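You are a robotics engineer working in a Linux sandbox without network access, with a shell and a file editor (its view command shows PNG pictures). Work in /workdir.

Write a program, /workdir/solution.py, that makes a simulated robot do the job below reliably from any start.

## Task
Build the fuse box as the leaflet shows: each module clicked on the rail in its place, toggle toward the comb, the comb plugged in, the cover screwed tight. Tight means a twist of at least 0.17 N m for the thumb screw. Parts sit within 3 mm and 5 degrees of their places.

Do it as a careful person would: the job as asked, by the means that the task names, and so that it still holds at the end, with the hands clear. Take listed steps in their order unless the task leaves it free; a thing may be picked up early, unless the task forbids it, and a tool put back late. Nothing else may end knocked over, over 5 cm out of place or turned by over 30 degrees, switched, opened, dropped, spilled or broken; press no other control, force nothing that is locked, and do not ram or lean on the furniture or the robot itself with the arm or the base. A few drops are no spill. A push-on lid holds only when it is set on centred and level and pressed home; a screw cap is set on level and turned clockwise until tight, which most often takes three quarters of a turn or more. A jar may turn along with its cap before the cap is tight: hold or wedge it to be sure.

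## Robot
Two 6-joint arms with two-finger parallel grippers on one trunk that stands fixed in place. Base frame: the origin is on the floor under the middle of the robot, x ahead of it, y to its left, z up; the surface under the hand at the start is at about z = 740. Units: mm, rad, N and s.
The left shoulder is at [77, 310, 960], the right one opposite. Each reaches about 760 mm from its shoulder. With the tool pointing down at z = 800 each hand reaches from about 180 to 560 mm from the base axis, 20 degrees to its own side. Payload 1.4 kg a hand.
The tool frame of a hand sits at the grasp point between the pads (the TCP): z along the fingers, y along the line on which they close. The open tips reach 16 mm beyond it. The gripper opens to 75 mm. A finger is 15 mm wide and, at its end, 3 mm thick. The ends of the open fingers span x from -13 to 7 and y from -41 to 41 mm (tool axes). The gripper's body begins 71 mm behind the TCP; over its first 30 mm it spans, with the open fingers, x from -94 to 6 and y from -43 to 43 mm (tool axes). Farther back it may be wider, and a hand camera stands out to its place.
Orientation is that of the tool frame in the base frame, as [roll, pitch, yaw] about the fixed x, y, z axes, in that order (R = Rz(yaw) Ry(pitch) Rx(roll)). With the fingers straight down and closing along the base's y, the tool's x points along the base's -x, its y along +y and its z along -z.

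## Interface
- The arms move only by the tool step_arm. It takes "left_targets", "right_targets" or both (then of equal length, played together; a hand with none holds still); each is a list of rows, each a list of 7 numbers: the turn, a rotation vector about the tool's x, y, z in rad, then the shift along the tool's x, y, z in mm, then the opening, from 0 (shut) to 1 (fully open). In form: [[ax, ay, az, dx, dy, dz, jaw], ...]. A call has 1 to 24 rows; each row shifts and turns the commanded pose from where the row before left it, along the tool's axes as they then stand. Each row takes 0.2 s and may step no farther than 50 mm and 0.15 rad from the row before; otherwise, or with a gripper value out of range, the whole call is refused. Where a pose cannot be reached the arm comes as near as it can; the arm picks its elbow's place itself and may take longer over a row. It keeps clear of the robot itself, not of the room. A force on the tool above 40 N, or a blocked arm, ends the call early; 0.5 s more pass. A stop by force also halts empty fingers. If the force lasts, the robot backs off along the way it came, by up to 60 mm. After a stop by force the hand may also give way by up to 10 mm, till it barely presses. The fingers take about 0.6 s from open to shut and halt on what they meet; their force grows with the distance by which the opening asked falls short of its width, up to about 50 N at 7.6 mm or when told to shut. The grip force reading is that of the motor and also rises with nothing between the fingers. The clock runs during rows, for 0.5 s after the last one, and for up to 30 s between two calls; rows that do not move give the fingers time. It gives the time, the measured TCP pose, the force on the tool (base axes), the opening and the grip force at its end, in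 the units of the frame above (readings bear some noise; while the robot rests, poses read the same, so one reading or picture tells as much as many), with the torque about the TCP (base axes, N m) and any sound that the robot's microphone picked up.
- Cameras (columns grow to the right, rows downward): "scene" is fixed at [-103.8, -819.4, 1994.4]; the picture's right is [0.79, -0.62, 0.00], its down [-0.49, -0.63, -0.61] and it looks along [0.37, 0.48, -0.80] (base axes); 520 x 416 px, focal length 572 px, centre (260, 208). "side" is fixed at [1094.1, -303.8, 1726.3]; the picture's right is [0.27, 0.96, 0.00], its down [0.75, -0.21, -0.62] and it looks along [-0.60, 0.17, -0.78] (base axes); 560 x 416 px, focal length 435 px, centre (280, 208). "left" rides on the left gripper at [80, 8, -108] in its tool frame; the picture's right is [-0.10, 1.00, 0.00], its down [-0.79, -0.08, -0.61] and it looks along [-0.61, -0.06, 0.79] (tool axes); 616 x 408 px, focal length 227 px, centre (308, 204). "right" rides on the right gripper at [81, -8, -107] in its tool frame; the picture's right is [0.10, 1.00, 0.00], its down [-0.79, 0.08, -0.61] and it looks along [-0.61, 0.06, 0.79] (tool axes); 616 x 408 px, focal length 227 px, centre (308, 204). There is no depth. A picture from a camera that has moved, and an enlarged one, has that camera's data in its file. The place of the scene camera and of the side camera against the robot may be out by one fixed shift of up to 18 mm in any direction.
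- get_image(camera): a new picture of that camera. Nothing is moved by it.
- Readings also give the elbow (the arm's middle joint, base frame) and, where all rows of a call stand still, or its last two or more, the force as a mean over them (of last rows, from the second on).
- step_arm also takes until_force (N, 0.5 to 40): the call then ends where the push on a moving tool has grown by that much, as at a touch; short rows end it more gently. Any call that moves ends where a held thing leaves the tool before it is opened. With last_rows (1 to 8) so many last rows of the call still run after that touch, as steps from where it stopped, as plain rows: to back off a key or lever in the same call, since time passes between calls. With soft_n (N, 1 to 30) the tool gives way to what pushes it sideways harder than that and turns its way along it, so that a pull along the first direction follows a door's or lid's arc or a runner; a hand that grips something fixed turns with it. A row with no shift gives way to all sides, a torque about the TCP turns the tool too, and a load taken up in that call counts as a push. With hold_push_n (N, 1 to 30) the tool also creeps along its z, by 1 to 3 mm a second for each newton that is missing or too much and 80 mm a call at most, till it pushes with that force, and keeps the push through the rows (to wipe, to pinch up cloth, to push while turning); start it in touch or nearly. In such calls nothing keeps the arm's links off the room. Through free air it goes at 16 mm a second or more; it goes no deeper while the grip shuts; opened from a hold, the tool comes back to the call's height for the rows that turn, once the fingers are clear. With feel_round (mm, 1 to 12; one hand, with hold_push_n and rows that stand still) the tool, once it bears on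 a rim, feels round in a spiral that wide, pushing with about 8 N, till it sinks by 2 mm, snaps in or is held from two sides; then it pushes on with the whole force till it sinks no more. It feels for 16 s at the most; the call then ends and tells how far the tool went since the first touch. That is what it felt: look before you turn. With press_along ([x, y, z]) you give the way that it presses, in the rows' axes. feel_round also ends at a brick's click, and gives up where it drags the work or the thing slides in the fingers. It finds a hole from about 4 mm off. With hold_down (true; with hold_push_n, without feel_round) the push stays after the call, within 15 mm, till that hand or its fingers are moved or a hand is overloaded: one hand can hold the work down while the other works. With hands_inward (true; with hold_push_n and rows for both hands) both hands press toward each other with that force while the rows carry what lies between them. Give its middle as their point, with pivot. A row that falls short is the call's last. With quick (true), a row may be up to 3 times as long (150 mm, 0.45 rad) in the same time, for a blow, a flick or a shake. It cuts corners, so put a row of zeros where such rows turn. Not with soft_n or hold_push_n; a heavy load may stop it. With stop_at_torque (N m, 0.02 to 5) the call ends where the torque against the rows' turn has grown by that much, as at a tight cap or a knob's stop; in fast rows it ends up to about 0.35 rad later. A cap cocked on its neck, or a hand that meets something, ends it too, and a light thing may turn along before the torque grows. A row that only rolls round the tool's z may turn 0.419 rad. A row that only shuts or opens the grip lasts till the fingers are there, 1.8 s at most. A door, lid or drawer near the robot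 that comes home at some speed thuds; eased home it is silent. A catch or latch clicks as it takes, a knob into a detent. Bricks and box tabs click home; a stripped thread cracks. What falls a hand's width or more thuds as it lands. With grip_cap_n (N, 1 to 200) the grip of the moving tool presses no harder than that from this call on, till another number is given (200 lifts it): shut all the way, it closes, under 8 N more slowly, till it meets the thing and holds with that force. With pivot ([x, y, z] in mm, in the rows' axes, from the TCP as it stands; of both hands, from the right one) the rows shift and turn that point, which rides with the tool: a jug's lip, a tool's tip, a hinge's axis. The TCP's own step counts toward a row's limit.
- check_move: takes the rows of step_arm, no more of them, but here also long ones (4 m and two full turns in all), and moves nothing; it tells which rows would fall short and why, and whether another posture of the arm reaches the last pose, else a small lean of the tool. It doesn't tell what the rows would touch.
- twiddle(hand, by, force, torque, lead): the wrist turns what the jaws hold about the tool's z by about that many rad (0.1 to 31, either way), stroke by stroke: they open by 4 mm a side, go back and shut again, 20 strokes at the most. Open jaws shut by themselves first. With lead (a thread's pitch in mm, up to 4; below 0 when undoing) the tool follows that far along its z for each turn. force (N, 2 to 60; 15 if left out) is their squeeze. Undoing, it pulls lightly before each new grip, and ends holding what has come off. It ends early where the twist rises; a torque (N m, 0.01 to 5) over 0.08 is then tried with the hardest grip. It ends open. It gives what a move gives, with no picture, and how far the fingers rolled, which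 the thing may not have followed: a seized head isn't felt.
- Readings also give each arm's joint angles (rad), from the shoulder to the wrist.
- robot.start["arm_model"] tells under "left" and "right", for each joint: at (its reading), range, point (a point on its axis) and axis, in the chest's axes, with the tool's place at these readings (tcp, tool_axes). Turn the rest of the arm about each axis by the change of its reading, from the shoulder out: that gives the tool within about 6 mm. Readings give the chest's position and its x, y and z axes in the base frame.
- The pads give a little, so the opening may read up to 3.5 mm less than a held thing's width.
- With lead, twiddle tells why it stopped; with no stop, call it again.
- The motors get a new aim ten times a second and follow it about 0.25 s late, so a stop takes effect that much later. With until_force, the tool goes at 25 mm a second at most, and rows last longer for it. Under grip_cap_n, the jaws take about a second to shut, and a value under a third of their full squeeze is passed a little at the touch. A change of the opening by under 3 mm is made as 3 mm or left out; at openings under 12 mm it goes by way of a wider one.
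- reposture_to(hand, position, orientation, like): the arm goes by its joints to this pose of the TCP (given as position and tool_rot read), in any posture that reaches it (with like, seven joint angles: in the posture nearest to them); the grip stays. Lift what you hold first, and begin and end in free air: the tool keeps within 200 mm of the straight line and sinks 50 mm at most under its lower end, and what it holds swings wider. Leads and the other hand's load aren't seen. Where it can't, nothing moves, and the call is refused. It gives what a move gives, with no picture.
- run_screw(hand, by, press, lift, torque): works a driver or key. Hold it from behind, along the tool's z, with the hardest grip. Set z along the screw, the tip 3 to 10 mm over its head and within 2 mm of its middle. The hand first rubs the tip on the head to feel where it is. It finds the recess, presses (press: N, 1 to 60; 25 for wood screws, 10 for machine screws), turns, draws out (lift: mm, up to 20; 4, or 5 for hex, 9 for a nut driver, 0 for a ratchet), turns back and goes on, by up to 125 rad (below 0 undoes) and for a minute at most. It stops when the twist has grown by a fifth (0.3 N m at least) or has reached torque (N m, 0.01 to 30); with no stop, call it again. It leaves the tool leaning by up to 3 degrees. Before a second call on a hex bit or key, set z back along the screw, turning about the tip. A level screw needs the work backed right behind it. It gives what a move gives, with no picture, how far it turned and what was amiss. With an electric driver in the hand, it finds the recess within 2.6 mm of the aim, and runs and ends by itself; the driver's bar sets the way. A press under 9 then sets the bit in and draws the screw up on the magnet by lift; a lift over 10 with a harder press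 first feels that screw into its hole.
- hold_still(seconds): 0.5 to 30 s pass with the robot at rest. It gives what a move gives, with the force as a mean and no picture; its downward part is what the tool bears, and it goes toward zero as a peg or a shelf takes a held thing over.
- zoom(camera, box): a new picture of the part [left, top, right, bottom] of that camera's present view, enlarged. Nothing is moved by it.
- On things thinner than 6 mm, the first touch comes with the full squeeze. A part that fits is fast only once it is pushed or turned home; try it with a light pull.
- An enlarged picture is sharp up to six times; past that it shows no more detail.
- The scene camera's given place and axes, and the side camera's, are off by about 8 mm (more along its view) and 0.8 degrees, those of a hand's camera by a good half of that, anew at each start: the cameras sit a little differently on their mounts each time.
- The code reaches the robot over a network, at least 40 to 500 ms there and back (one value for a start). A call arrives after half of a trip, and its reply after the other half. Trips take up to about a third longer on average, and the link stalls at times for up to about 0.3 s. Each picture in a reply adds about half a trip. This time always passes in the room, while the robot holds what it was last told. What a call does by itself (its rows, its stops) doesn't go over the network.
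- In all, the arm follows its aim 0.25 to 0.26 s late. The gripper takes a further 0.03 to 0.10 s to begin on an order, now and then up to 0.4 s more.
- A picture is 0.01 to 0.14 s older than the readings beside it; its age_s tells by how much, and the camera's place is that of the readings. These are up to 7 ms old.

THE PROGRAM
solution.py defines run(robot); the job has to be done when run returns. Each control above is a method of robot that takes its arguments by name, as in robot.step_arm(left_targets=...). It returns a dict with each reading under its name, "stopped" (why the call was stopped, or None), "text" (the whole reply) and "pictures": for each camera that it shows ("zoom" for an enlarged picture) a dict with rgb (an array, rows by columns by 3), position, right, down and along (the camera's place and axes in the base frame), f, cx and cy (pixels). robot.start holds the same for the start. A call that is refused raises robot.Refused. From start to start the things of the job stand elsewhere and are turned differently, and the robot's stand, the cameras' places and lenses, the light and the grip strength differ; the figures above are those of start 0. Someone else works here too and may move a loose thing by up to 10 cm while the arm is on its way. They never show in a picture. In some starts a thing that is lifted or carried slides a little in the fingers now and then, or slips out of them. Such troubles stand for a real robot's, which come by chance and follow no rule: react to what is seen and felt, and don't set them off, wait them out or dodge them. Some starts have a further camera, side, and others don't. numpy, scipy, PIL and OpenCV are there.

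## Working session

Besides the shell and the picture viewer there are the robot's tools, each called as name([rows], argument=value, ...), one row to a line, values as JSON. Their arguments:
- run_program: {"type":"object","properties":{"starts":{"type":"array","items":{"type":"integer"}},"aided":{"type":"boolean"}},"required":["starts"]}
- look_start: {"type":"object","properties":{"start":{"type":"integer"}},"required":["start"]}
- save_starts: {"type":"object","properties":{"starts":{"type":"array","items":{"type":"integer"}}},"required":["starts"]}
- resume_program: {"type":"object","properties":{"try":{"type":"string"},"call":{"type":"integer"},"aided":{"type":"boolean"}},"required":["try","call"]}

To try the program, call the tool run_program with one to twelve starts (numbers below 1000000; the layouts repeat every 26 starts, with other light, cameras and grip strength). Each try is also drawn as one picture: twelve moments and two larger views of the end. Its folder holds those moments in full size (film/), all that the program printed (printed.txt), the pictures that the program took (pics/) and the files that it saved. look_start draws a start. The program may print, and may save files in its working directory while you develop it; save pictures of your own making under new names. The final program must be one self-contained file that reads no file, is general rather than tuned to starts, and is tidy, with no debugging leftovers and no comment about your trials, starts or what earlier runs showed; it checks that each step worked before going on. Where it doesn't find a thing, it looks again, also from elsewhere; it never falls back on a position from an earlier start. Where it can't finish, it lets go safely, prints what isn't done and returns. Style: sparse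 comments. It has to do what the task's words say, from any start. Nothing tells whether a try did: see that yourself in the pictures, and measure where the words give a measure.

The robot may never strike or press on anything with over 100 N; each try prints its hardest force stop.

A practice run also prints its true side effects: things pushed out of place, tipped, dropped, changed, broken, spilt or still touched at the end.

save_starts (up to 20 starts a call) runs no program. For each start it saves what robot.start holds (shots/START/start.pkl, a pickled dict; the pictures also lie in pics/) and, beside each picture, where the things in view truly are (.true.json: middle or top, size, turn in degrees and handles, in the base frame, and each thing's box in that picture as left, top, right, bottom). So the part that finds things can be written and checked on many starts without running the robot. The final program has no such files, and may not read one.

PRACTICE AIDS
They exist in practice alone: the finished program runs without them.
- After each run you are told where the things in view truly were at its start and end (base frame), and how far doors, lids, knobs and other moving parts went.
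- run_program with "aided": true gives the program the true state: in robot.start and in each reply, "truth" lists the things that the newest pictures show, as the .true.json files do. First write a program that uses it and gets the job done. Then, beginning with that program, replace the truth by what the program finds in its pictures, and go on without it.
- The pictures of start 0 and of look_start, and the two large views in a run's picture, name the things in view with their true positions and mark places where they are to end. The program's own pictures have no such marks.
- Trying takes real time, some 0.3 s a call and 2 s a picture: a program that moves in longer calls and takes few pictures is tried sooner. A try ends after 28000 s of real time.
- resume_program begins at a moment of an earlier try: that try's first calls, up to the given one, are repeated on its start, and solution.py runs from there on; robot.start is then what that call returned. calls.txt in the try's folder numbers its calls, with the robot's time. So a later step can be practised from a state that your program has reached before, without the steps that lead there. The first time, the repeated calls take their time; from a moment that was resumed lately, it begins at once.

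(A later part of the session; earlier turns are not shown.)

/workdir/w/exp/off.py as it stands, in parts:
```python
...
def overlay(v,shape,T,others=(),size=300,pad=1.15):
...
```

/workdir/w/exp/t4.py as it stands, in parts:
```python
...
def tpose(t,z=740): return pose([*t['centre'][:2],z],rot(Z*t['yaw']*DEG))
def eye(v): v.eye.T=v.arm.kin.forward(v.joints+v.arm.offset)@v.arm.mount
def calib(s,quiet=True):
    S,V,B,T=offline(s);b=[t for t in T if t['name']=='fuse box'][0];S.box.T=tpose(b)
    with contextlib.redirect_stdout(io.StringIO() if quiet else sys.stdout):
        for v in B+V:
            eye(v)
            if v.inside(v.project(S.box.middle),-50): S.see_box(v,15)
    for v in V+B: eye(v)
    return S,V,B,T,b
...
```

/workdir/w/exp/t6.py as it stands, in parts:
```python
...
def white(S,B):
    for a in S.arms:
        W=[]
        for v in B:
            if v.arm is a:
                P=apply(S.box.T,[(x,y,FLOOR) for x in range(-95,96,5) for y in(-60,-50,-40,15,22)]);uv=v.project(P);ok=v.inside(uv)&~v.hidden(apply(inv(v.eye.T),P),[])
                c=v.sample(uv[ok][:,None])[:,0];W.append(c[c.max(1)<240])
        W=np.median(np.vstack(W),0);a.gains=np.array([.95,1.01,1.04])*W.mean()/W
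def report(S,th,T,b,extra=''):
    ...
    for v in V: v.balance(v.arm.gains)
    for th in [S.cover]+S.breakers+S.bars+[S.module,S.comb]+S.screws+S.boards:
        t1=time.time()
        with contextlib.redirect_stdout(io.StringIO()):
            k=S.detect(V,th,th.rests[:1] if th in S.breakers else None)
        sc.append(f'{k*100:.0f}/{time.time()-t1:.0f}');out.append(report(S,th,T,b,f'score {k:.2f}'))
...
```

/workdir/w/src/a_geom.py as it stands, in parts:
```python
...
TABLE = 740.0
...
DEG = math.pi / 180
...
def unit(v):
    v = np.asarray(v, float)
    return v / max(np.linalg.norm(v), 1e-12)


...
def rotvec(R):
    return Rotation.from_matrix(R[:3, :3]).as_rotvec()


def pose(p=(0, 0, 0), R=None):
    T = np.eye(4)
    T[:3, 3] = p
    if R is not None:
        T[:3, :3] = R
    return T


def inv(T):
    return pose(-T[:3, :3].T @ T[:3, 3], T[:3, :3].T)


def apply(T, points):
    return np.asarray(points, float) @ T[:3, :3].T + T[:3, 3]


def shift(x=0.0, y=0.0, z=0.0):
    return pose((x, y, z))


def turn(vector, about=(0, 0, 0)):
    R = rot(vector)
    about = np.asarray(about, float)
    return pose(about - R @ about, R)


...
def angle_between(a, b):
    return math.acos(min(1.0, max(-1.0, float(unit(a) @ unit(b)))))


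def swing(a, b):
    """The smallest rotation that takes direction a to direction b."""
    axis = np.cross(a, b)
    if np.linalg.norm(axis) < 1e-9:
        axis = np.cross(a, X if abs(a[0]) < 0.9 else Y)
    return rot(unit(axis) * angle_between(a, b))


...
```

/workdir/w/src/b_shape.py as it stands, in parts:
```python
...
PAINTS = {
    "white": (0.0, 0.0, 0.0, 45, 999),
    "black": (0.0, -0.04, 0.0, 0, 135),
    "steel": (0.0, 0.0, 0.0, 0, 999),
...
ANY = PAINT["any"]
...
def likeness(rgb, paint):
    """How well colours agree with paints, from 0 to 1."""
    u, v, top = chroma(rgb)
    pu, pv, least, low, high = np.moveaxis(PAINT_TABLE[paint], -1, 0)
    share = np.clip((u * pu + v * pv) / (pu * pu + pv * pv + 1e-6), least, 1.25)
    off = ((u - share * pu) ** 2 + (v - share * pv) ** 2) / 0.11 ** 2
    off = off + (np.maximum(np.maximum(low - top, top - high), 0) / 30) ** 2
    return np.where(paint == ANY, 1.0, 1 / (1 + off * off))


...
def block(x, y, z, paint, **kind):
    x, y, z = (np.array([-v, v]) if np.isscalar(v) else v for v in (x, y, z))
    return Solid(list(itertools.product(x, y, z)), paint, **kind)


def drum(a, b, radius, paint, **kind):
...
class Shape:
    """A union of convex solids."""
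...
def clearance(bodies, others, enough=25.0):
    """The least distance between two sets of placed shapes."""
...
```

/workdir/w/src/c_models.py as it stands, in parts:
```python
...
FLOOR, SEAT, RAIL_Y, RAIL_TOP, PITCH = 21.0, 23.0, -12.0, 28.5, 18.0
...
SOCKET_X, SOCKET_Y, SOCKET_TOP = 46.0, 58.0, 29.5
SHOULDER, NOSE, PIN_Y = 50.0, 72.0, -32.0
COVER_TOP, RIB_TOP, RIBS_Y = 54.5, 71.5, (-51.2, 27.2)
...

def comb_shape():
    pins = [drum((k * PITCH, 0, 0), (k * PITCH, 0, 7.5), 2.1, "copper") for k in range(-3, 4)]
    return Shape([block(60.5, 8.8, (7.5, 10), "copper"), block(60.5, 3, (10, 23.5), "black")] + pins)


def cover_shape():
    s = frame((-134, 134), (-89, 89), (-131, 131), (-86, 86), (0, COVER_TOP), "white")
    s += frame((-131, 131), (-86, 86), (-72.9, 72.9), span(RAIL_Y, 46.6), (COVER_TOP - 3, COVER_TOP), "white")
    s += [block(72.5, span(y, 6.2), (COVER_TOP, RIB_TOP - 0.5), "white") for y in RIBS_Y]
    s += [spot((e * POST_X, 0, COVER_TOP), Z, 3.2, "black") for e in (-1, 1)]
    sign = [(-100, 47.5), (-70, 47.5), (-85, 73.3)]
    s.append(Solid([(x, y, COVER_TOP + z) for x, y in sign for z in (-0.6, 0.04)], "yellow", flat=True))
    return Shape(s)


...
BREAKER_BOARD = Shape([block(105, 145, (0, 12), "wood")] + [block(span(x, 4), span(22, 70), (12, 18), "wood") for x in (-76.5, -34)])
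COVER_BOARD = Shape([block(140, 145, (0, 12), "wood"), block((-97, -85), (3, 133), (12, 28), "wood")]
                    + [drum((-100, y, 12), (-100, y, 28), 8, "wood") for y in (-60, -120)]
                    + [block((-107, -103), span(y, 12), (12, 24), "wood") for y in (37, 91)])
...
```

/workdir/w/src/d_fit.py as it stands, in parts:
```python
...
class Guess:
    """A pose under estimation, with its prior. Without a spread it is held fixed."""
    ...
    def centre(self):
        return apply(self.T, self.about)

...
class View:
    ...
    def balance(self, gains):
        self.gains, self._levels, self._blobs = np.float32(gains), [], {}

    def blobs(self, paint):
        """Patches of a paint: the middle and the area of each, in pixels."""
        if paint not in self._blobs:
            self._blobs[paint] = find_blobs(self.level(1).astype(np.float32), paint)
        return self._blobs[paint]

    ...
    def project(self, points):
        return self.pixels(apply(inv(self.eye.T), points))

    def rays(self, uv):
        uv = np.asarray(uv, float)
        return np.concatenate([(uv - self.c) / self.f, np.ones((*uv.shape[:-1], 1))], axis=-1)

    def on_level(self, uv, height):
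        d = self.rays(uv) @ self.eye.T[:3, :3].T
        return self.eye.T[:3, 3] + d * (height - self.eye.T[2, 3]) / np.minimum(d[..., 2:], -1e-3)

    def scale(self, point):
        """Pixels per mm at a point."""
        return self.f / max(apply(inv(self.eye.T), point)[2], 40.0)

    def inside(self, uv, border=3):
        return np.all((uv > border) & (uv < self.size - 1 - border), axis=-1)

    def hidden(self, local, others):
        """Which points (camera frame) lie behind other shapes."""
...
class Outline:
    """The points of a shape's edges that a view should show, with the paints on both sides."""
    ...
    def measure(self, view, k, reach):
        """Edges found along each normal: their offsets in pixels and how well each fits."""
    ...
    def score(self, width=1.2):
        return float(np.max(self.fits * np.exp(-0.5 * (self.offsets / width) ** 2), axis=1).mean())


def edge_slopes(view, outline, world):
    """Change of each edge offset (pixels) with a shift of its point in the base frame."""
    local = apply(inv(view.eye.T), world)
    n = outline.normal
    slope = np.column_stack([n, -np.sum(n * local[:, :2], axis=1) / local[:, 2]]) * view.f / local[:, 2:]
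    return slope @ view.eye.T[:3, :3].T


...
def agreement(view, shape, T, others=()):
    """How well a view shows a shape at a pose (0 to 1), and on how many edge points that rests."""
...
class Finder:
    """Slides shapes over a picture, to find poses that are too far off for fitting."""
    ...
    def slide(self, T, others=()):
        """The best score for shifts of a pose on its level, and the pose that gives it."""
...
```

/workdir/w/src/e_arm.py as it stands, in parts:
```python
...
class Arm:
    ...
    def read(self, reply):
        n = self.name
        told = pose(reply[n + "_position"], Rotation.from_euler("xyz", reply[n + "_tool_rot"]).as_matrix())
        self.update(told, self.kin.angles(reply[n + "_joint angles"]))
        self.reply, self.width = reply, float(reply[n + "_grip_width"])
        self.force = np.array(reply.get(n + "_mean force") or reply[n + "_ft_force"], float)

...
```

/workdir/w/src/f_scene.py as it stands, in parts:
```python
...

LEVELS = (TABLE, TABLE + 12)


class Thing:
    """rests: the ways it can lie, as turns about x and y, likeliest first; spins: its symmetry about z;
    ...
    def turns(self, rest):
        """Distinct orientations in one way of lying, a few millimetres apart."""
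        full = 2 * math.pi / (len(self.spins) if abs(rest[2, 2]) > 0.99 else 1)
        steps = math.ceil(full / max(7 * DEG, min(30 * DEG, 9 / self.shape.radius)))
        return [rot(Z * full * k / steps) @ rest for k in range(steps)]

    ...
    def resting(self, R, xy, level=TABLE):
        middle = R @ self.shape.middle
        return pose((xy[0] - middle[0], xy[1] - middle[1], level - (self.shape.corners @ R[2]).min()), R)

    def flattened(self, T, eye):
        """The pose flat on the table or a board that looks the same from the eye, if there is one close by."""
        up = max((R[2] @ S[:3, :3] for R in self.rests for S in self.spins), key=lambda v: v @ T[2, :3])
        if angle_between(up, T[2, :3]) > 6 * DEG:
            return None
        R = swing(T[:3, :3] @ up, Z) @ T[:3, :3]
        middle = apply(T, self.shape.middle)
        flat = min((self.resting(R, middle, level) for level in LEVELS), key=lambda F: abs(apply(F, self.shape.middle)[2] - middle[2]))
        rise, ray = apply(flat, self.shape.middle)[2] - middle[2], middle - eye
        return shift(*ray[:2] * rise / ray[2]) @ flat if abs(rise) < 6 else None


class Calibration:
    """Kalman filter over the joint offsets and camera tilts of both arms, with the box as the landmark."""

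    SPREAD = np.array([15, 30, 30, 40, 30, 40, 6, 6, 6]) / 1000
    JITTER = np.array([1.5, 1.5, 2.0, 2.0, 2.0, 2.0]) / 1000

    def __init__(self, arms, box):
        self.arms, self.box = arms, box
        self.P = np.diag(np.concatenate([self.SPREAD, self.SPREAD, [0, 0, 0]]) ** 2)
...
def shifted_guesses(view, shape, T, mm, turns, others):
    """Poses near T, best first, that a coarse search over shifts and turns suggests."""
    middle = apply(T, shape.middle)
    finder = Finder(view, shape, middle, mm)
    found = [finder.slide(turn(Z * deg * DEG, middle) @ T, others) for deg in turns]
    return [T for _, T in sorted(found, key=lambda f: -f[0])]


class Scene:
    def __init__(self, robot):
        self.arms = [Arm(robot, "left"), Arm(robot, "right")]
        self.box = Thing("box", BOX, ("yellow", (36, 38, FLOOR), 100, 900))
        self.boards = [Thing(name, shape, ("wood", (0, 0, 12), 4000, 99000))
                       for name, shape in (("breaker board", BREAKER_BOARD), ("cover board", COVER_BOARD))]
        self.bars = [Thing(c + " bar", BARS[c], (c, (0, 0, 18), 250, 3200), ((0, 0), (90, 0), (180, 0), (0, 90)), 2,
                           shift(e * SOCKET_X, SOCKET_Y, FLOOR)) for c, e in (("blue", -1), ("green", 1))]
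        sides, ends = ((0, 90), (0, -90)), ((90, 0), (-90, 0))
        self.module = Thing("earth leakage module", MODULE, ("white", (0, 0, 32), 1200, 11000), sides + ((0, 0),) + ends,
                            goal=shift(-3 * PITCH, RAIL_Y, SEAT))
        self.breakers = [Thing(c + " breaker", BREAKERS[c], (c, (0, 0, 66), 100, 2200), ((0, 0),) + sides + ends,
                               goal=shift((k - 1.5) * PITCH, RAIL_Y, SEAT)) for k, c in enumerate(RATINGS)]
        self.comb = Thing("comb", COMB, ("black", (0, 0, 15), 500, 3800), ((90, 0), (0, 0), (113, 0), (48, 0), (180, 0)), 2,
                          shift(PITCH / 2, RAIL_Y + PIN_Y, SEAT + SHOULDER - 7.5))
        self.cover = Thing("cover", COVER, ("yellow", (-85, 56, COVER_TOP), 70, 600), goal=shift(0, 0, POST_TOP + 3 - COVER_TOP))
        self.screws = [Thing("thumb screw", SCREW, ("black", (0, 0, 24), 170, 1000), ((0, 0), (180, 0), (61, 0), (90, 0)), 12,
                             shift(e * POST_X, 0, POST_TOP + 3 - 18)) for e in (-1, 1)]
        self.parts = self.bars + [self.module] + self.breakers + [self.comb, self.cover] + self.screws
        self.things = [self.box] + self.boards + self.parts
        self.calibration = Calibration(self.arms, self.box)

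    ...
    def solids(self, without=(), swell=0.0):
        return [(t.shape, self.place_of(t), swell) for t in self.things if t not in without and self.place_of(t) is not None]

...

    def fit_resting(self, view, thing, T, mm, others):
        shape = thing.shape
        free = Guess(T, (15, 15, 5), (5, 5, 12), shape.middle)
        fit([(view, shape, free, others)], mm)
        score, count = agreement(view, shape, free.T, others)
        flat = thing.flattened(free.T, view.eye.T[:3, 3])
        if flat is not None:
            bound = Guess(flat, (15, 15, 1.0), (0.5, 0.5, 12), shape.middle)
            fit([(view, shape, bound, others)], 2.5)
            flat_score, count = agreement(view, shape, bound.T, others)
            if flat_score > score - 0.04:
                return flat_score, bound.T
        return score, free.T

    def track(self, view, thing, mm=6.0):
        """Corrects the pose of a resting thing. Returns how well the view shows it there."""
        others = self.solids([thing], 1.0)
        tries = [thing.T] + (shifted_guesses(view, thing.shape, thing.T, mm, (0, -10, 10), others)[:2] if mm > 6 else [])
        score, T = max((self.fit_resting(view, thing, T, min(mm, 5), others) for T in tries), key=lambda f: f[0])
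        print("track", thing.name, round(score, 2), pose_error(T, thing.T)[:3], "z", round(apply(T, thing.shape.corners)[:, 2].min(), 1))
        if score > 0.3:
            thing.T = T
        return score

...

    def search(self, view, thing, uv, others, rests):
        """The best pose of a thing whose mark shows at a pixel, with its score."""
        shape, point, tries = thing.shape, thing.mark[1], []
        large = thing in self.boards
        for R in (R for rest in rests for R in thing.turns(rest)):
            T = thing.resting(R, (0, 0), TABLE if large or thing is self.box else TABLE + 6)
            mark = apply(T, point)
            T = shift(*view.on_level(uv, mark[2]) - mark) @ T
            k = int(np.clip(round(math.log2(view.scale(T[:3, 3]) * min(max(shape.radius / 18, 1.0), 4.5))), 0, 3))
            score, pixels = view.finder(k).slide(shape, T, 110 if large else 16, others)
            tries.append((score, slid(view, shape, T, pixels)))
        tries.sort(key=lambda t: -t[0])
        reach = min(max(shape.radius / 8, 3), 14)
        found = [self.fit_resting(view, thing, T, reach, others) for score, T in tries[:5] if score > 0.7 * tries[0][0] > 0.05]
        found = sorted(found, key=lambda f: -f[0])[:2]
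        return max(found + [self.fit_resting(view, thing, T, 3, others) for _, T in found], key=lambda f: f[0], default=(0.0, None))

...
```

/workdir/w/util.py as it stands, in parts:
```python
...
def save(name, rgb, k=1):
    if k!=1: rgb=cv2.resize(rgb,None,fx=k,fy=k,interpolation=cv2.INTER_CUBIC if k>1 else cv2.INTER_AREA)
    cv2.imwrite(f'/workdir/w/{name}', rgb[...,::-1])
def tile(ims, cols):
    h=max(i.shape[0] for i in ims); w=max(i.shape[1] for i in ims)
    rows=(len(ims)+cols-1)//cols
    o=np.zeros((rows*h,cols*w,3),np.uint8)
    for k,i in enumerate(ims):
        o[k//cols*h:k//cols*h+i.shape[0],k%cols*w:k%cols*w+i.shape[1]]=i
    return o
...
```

View /workdir/w/o.png

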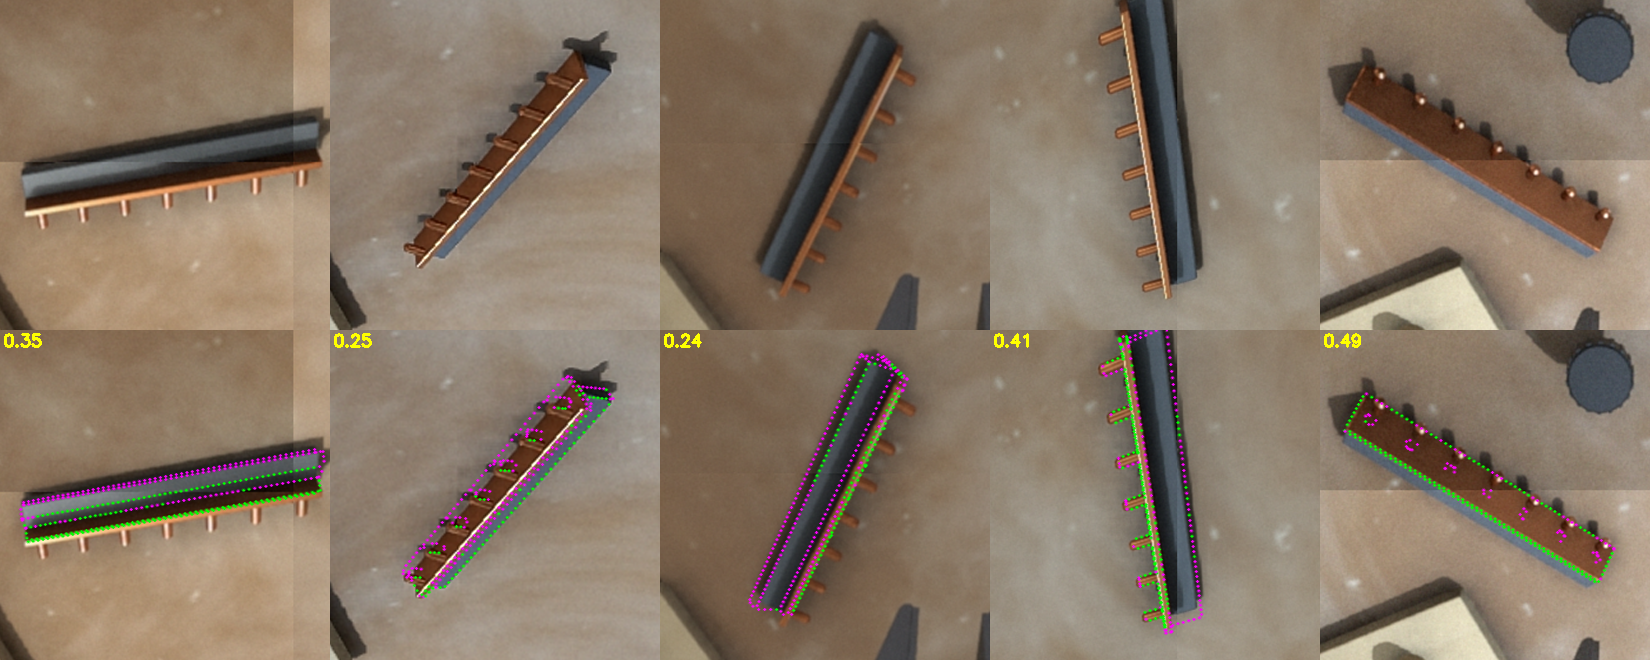

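```bash
cd /workdir/w; python - <<'E'
s=open('src/b_shape.py').read()
s=s.replace('"white": (0.0, 0.0, 0.0, 45, 999)','"white": (-0.08, -0.09, -0.2, 45, 999)').replace('"black": (0.0, -0.04, 0.0, 0, 135)','"black": (-0.07, -0.12, -0.2, 0, 135)')
open('src/b_shape.py','w').write(s)
E
cd exp; cat > t8.py <<'E'
from t6 import *
R=[]
for s in(7,20,22,9):
    S,V,B,T,b=calib(s);t=[t for t in T if t['name']=='busbar comb'][0];P=S.box.T@inv(tpose(b))@pose(t['centre']);print(t['size'],t['foot_top_z'],t['tilt'])
    L=[v for v in V+B if v.inside(v.project(P[:3,3]),120) and not v.hidden(apply(inv(v.eye.T),[P[:3,3]]),[])[0]];L.sort(key=lambda v:-v.scale(P[:3,3]))
    for v in L[:2]: R.append(overlay(v,COMB,P@shift(0,0,-12),size=410,pad=1.05)[0])
save('o.png',tile(R,4))
E
python t8.py
```

```text
[122.0, 18.0, 24.0] [754.0, 778.0] 0
[122.0, 18.0, 24.0] [732.0, 761.0] 133
[122.0, 18.0, 24.0] [740.0, 758.0] 90
[122.0, 18.0, 24.0] [740.0, 758.0] 90
```

View /workdir/w/o.png

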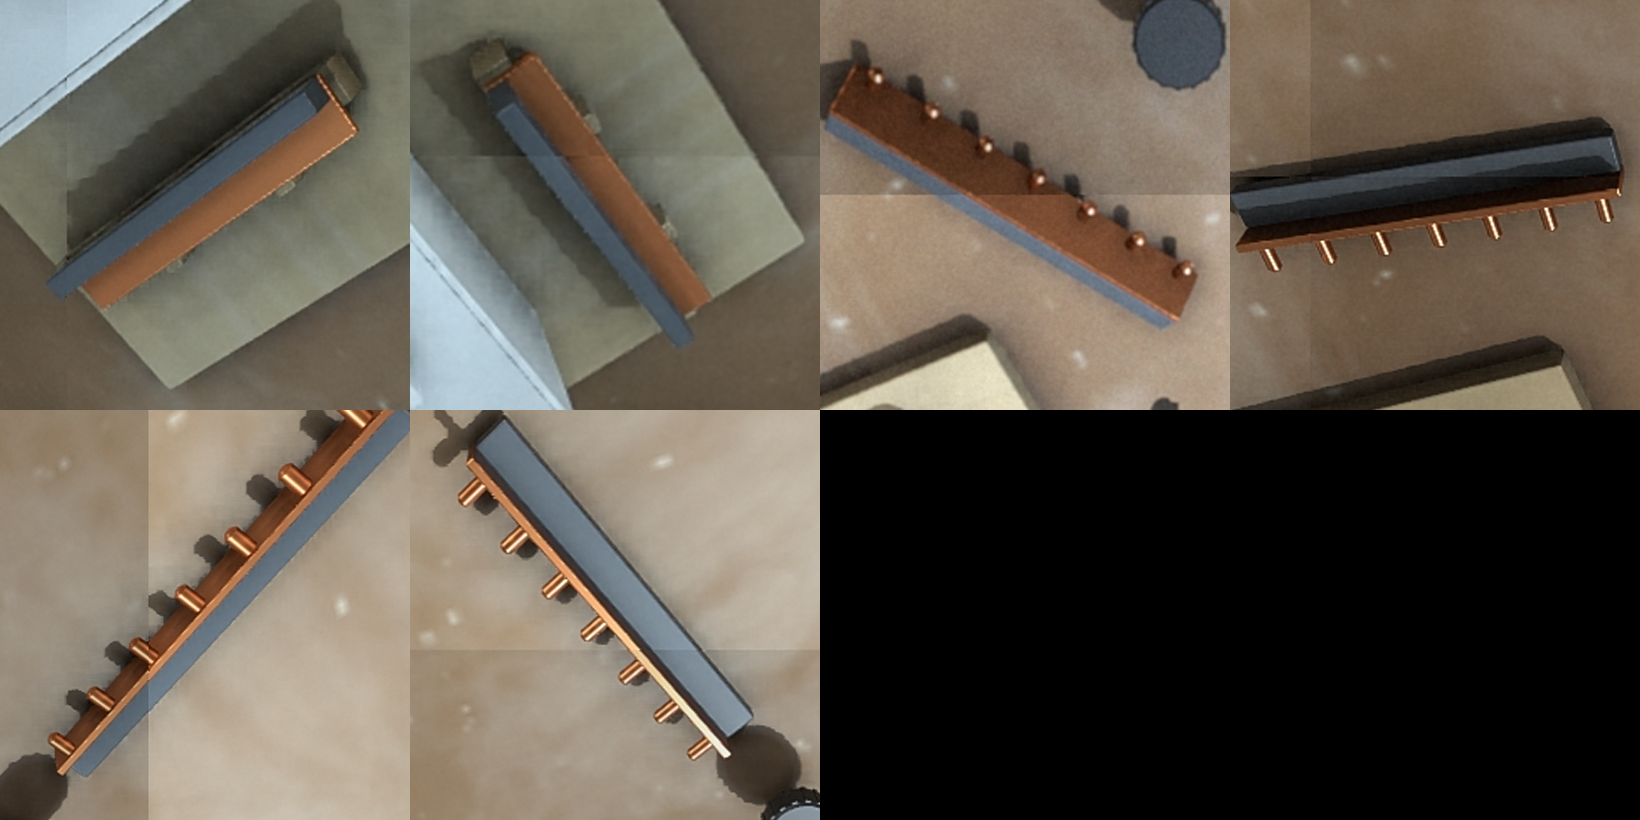

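```bash
cd /workdir/w/exp; cat > dims.py <<'E'
from t6 import *
def dims(make,p,sights,free,rounds=3,mm=2.5):
    """sights: (view, guess, others); Gauss-Newton on dimensions with poses refitted"""
    p=dict(p)
    for it in range(rounds):
        sh=make(p);groups={}
        for v,g,o in sights: groups.setdefault(id(g),[]).append((v,sh,g,o))
        for L in groups.values(): fit(L,mm)
        alt=[make({**p,k:p[k]+.01}) for k in free];H=np.eye(len(free))*.5;r=np.zeros(len(free));sc=[]
        for L in groups.values():
            A=[];B=[];E=[];W=[]
            for v,_,g,o in L:
                ol=Outline(v,sh,g.T,o,most=500)
                if ol.count<10: continue
                ol.measure(v,0,6);w=ol.fits*np.exp(-.5*(ol.offsets/max(1.5,.8*v.scale(g.centre())))**2);t=w.sum(1)+1e-9;sc.append(ol.score())
                world=apply(g.T,ol.points);sl=edge_slopes(v,ol,world)
                def near(s):
                    d=np.linalg.norm(s.edges[None,:,:2].mean(2)-sh.edges[ol.edge,None,:2].mean(2),axis=2)+np.linalg.norm(s.edges[None,:,2:].sum(2)-sh.edges[ol.edge,None,2:].sum(2),axis=2);e=s.edges[d.argmin(1)]
                    same=np.sum((e[:,1]-e[:,0])*(sh.edges[ol.edge,1]-sh.edges[ol.edge,0]),1)>0;f=np.where(same,ol.share,1-ol.share)[:,None];return e[:,0]+f*(e[:,1]-e[:,0])
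                A.append(np.stack([np.sum(sl*((near(s)-ol.points)@g.T[:3,:3].T),1)/.01 for s in alt],1));B.append(np.hstack([sl,np.cross(world-g.centre(),sl)]));E.append((w*ol.offsets).sum(1)/t);W.append(t/(t+.2)/4)
            if not A: continue
            A,B,E,W=map(np.concatenate,(A,B,E,W));BB=np.linalg.inv(B.T@(B*W[:,None])+g.weight);AB=A.T@(B*W[:,None])
            H+=A.T@(A*W[:,None])-AB@BB@AB.T;r+=A.T@(W*E)-AB@BB@(B.T@(W*E))
        for k,d in zip(free,np.linalg.solve(H,r)): p[k]+=float(np.clip(1.5*d,-1,1))
    print('score',round(np.mean(sc),3),{k:round(p[k],2) for k in free});return p
E
cat > t9.py <<'E'
from dims import *
def comb(p): return Shape([block(p['L'],(-9,p['y1']),(p['z0'],p['z1']),'copper'),block(p['L2'],(p['s0'],p['s1']),(p['z1'],24),'black')]+[drum((k*18,p['py'],p['p0']),(k*18,p['py'],p['z0']),p['r'],'copper') for k in range(-3,4)])
p=dict(L=61,L2=61,y1=9,z0=8,z1=10,s0=-9,s1=-3,py=5.5,p0=0,r=2);sh=comb(p);sights=[];R=[]
for s in(2,7,9,11,13,17,20,22):
    S,V,B,T,b=calib(s);white(S,B);t=[t for t in T if t['name']=='busbar comb'][0];th=Thing('c',sh,None)
    P0=S.box.T@inv(tpose(b));m=apply(P0,t['centre'])
    L=[v for v in V+B if v.inside(v.project(m),140) and not v.hidden(apply(inv(v.eye.T),[m]),[])[0]];L.sort(key=lambda v:-v.scale(m))
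    for v in L[:2]:
        v.balance(v.arm.gains);best=(0,)
        for yw in(0,180):
            P=P0@th.resting(rot(Z*(t['yaw']+yw)*DEG)@rot(X*{90:90,0:0,133:-133}[t['tilt']]*DEG),t['centre'][:2],754 if t['tilt']==0 else 740)
            P=shifted_guesses(v,sh,P,15,(0,),[])[0];g=Guess(P,(10,10,2),(1,1,3),sh.middle);fit([(v,sh,g,[])],3);sc=agreement(v,sh,g.T)[0]
            if sc>best[0]:best=(sc,g)
        print(s,round(best[0],2),end='; ');sights.append((v,best[1],[]))
p=dims(comb,p,sights,[k for k in p],5);sh=comb(p)
save('o.png',tile([overlay(v,sh,g.T,size=330,pad=1.05)[1] for v,g,_ in sights[:10]],5))
E
python t9.py
```

```text
2 0.47; 2 0.26; 7 0.44; 7 0.46; 9 0.54; 9 0.47; 11 0.37; 11 0.46; 13 0.27; 17 0.36; 17 0.34; 20 0.43; 22 0.35; score 0.484 {'L': 60.83, 'L2': 60.75, 'y1': 8.92, 'z0': 9.43, 'z1': 12.12, 's0': -8.97, 's1': -2.27, 'py': 5.3, 'p0': 0.4, 'r': 1.57}
```

View /workdir/w/o.png

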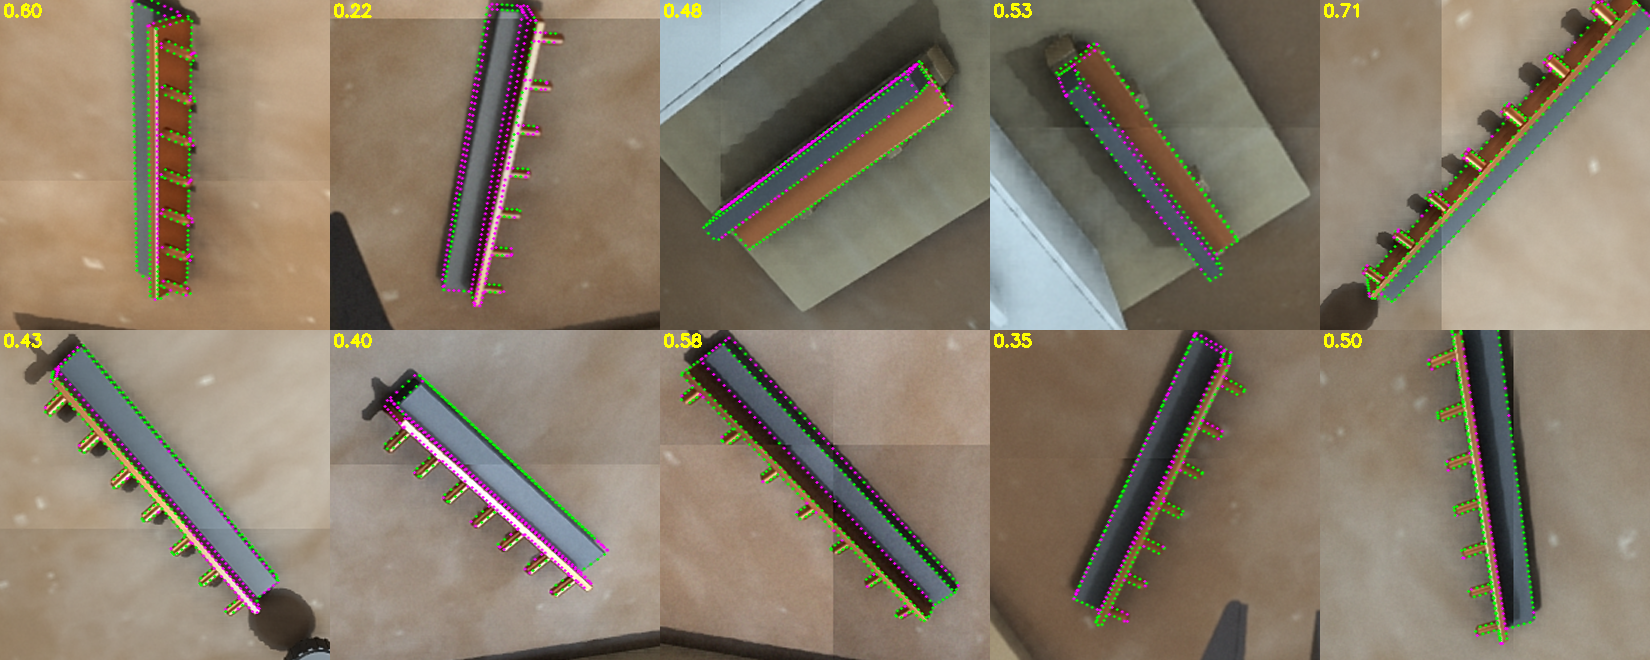

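```bash
cd /workdir/w; python - <<'E'
s=open('src/c_models.py').read()
i=s.index('def comb_shape');j=s.index('def cover_shape')
s=s[:i]+'''def comb_shape():
    pins = [drum((k * PITCH, 0, 0.2), (k * PITCH, 0, PIN), 1.7, "copper") for k in range(-3, 4)]
    return Shape([block(60.8, (-14.2, 3.8), (PIN, 12), "copper"), block(60.8, (-14.2, -7.6), (12, 24), "black")] + pins)


'''+s[j:]
s=s.replace('SHOULDER, NOSE, PIN_Y = 50.0, 72.0, -32.0','SHOULDER, NOSE, PIN_Y, PIN = 50.0, 72.0, -32.0, 9.6')
open('src/c_models.py','w').write(s)
s=open('src/b_shape.py').read()
s=s.replace('-0.2, 0, 135)','-0.2, 0, 160)')
s=s.replace('''    return np.where(paint == ANY, 1.0, 1 / (1 + off * off))''','''    glare = np.where((top > 245) & (high > 245), 0.5, 0.0)
    return np.where(paint == ANY, 1.0, np.maximum(1 / (1 + off * off), glare))''')
open('src/b_shape.py','w').write(s)

s=open('src/f_scene.py').read()
s=s.replace('''LEVELS = (TABLE, TABLE + 12)


''','')
i=s.index('    def flattened(');j=s.index('class Calibration')
s=s[:i]+'''    def flattened(self, T):
        """The pose turned to lie flat, if it nearly does."""
        up = max((R[2] @ S[:3, :3] for R in self.rests for S in self.spins), key=lambda v: v @ T[2, :3])
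        if angle_between(up, T[2, :3]) > 11 * DEG:
            return None
        return turn(rotvec(swing(T[:3, :3] @ up, Z)), apply(T, self.shape.middle)) @ T


'''+s[j:]
s=s.replace('''((90, 0), (0, 0), (113, 0), (48, 0), (180, 0)), 2,
                          shift(PITCH / 2, RAIL_Y + PIN_Y, SEAT + SHOULDER - 7.5))''','''((90, 0), (0, 0), (-133, 0), (35, 0)),
                          goal=shift(PITCH / 2, RAIL_Y + PIN_Y, SEAT + SHOULDER - PIN))''').replace('("black", (0, 0, 15), 500, 3800)','("black", (0, -10, 17), 350, 3800)')
s=s.replace('''        self.boards = [Thing(name, shape, ("wood", (0, 0, 12), 4000, 99000))
                       for name, shape in (("breaker board", BREAKER_BOARD), ("cover board", COVER_BOARD))]''','''        self.boards = [Thing("breaker board", BREAKER_BOARD, ("wood", (16, -56, 12), 4000, 70000)),
                       Thing("cover board", COVER_BOARD, ("wood", (-40, 0, 12), 4000, 99000))]''')
i=s.index('    def fit_resting(');j=s.index('    def track(')
s=s[:i]+'''    def dropped(self, thing, T, eye):
        """The pose moved along the line of sight until it rests on the table or a board."""
        boards = [inv(b.T) for b in self.boards if b.T is not None]
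        if thing in self.parts and len(boards) < len(self.boards):
            return T
        ray, moved = apply(T, thing.shape.middle) - eye, T
        for _ in range(2):
            points = apply(moved, thing.shape.skin)
            floor = np.full(len(points), TABLE)
            for board, back in zip(self.boards, boards if thing in self.parts else []):
                floor[np.all(np.abs(apply(back, points)[:, :2]) < board.shape.high[:2] - 2, axis=1)] = TABLE + 12
            moved = shift(*ray * (floor - points[:, 2]).max() / min(ray[2], -20)) @ moved
        return moved if abs(moved[2, 3] - T[2, 3]) < 18 else T

    def fit_resting(self, view, thing, T, mm, others):
        """Fits a thing that may lean, and takes it to lie flat unless that fits worse."""
        shape, eye, score = thing.shape, view.eye.T[:3, 3], 0.0
        if thing in self.parts:
            free = Guess(self.dropped(thing, T, eye), (15, 15, 4), (5, 5, 12), shape.middle)
            fit([(view, shape, free, others)], mm)
            score, T, mm = agreement(view, shape, free.T, others)[0], free.T, 3
        flat = thing.flattened(T)
        if flat is not None:
            bound = Guess(self.dropped(thing, flat, eye), (15, 15, 2.5), (0.6, 0.6, 12), shape.middle)
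            fit([(view, shape, bound, others)], mm)
            flat_score = agreement(view, shape, bound.T, others)[0]
            if flat_score > score - 0.04:
                return flat_score, bound.T
        return score, T

'''+s[j:]
i=s.index('    def search(')
s=s[:i]+'''    def search(self, view, thing, uv, mm, others, rests):
        """For each way of lying, the best pose of a thing whose mark shows at a pixel, with its score."""
        shape, point, tries = thing.shape, thing.mark[1], []
        finder = Finder(view, shape, view.on_level(uv, TABLE + point[2]), mm)
        for rank, rest in enumerate(rests):
            for R in thing.turns(rest):
                T = thing.resting(R, (0, 0), TABLE + 6 * (thing in self.parts))
                mark = apply(T, point)
                score, T = finder.slide(shift(*view.on_level(uv, mark[2]) - mark) @ T, others)
                tries.append((score, rank, T))
        tries.sort(key=lambda t: -t[0])
        found = []
        for rank in range(len(rests)):
            own = [T for score, r, T in tries if r == rank and score > max(0.04, (0.75 if rank else 0.55) * tries[0][0])]
            fits = [self.fit_resting(view, thing, T, np.clip(shape.radius / 8, 3, 14), others) for T in own[:2 if rank else 4]]
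            for _, T in sorted(fits, key=lambda f: -f[0])[:1 if rank else 2]:
                score, T = self.fit_resting(view, thing, T, 3, others)
                found.append((score, 0.04 * min(rank, 2), T))
        return found

    def sightings(self, views, thing, others, at=None):
        """Patches that may be a thing's mark and that no known thing accounts for, the best seen first."""
        paint, point, least, most = thing.mark
        known = [(s, T, 3.0) for s, T, _ in others if paint == "wood" or s not in (BREAKER_BOARD, COVER_BOARD)]
        out = []
        for view in views:
            for uv, area in view.blobs(paint) if at is None else [(view.project(at), None)]:
                p = view.on_level(uv, TABLE + 6 + point[2]) if at is None else at
                scale, ray = view.scale(p), unit(p - view.eye.T[:3, 3])
                if area and not (150 < p[0] < 800 and abs(p[1]) < 740 and least < area / scale ** 2 < most):
                    continue
                if view.inside(uv) and not view.hidden(1.5 * apply(inv(view.eye.T), [p]), known if area else [])[0]:
                    rim = view.project(p + min(thing.shape.radius, 110) * np.array([X, -X, Y, -Y, 0.5 * Z, 0 * Z]))
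                    shown = view.inside(rim) & ~view.hidden(view.rays(rim) * 400, [])
                    out.append((min(scale, 2.4) * ray[2] ** 2 * shown.mean() ** 2, view, uv, p))
        return sorted(out, key=lambda s: -s[0])

    def support(self, views, thing, T, others):
        """How well all views together bear out a pose."""
        total, weight = 0.0, 0.35
        for view in views:
            outline = Outline(view, thing.shape, T, others)
            if outline.count > 15:
                guess = Guess(T, (5, 5, 3), 0.8, thing.shape.middle)
                fit([(view, thing.shape, guess, others)], 7)
                score, count = agreement(view, thing.shape, guess.T, others)
                share = min(1.0, count / 120) * min(1.0, view.scale(T[:3, 3]) / 1.7) * outline.shown
                total, weight = total + share * score, weight + share
        return total / weight

    def detect(self, views, thing, rests=None, at=None):
        """Finds a thing in any of the views. Returns how well they show it."""
        others, best, tried = self.solids([thing], 1.0), (0.0, None), []
        reach = 16 if thing not in self.boards else 100 if at is None else 40
        for _, view, uv, p in self.sightings(views, thing, others, at)[:16]:
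            near = [v for v, q in tried if np.linalg.norm(p - q) < 2 * reach]
            if view in near or len(near) > 2:
                continue
            tried.append((view, p))
            found = self.search(view, thing, uv, reach, others, rests or thing.rests)
            top = max((score for score, _, _ in found), default=0)
            for score, penalty, T in found:
                if score > max(0.28, top - 0.1) and clearance([(thing.shape, shift(z=4) @ T)], others) > -5:
                    best = max(best, (self.support(views, thing, T, others) - penalty, T), key=lambda f: f[0])
            if best[0] > 0.42:
                break
        if best[0] > 0.2:
            thing.T = best[1]
        print("detect", thing.name, round(best[0], 2), len(tried))
        return best[0]
'''
open('src/f_scene.py','w').write(s)
s=open('exp/t6.py').read()
s=s.replace("[.95,1.01,1.04]","[.96,1.005,1.035]")
s=s.replace("S.breakers+S.bars+[S.module,S.comb]+S.screws+S.boards","S.breakers+S.boards+S.bars+[S.module,S.comb]+S.screws")
s=s.replace("th.rests[:1] if th in S.breakers else None)","th.rests[:1] if th in S.breakers else None,np.array([*np.mean([t.middle for t in S.breakers if t.T is not None],0)[:2],752]) if th is S.boards[0] else None)")
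open('exp/t6.py','w').write(s)
E
cd exp; cat > par.sh <<'E'
export OMP_NUM_THREADS=1; python $1 0 2 6 7 9 11 > a.log 2>&1 & python $1 13 14 17 20 22 25 > b.log 2>&1; wait; cat a.log b.log
E
time bash par.sh t6.py
```

```text
0 47/2 46/0 43/1 37/2 45/1 42/1 44/0 44/0 0/0 62/0 47/1 51/1 42/6 43/0 34/2 t 17 | cover board MISSING | blue bar [-3.  5. -6.] tilt 1/0 dyaw 0 score 0.62 | green bar [ 2.  2. -5.] tilt 0/0 dyaw 1 score 0.47 | comb [ 5. -4. -5.] tilt 86/88 dyaw 1 score 0.42 | thumb screw [-4. -2.  7.] tilt 5/0 dyaw 0 score 0.43 | thumb screw [-1. -0.  6.] tilt 5/0 dyaw 0 score 0.34
2 60/2 41/2 46/0 46/0 40/1 39/1 44/0 43/0 0/0 65/0 51/1 63/2 43/2 43/0 40/2 t 14 | cover board MISSING | thumb screw [ 3. -1. -5.] tilt 0/0 dyaw 0 score 0.40
6 52/2 39/2 44/1 39/2 41/2 38/1 35/1 45/0 0/1 45/0 47/1 51/2 43/5 42/1 39/1 t 20 | cover board MISSING | blue bar [ 2.  2. -6.] tilt 0/0 dyaw -0 score 0.45 | green bar [-1.  4. -7.] tilt 1/0 dyaw -0 score 0.47 | thumb screw [-5. -1.  8.] tilt 5/0 dyaw 0 score 0.42
7 59/1 49/0 43/0 52/1 50/0 49/0 53/0 48/0 0/0 53/0 55/1 63/1 40/6 45/0 47/0 t 12 | cover [-2. -3. -5.] tilt 1/0 dyaw 0 score 0.59 | cover board MISSING | blue bar [ 2.  2. -5.] tilt 17/17 dyaw 0 score 0.53 | green bar [-1.  2. -5.] tilt 0/0 dyaw -0 score 0.55 | thumb screw [-5.  0.  6.] tilt 5/0 dyaw 0 score 0.47
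9 48/2 34/3 45/0 45/0 37/2 36/1 44/1 43/0 0/0 55/1 40/2 45/4 52/1 33/2 29/2 t 22 | cover board MISSING | thumb screw [ -1.  -0. -11.] tilt 0/0 dyaw 0 score 0.33 | thumb screw [-2. -8.  9.] tilt 4/0 dyaw 0 score 0.29
11 51/1 50/0 47/1 45/1 42/1 41/0 47/0 50/0 0/0 50/1 62/1 62/1 47/3 42/1 38/2 t 13 | cover board MISSING
13 50/2 42/3 53/1 36/1 47/0 47/0 47/1 44/0 40/1 52/1 53/1 55/2 36/6 40/2 32/2 t 23 | blue bar [ 3.  2. -0.] tilt 180/0 dyaw 0 score 0.52
14 47/2 46/1 43/1 40/2 44/0 38/1 50/0 46/0 0/0 51/0 49/1 57/1 41/7 43/1 40/2 t 18 | cover board MISSING | comb [ 0. -3. -8.] tilt 90/90 dyaw -1 score 0.41 | thumb screw [-6.  2.  7.] tilt 5/0 dyaw 0 score 0.43
17 54/1 49/1 50/0 52/0 48/0 52/0 50/1 45/0 0/0 61/1 40/1 62/2 45/2 44/0 28/3 t 13 | cover board MISSING | blue bar [ 2. -0. -6.] tilt 0/0 dyaw -0 score 0.61 | green bar [-1.  3. -4.] tilt 167/16 dyaw 0 score 0.40 | thumb screw [-2. -5.  7.] tilt 6/0 dyaw 0 score 0.44
20 53/1 41/3 40/2 33/1 38/1 37/0 44/0 43/0 0/0 43/1 52/1 60/4 39/6 46/1 39/2 t 24 | cover board MISSING | green bar [-5.  4. -7.] tilt 10/11 dyaw 1 score 0.52 | comb [-3. -2.  6.] tilt 133/133 dyaw 1 score 0.39 | thumb screw [-1. -5.  6.] tilt 4/0 dyaw 0 score 0.46
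22 59/2 47/0 42/0 48/1 45/0 46/0 42/1 51/0 0/1 67/0 54/1 55/1 40/7 41/2 40/2 t 21 | cover board MISSING | thumb screw [-6.  0.  8.] tilt 6/0 dyaw 0 score 0.41
25 60/2 44/0 44/1 35/2 39/1 39/1 47/0 48/0 45/0 50/0 53/1 62/1 43/5 42/1 28/2 t 20 | 
real	2m14.903s
user	4m4.950s
sys	0m1.784s
```

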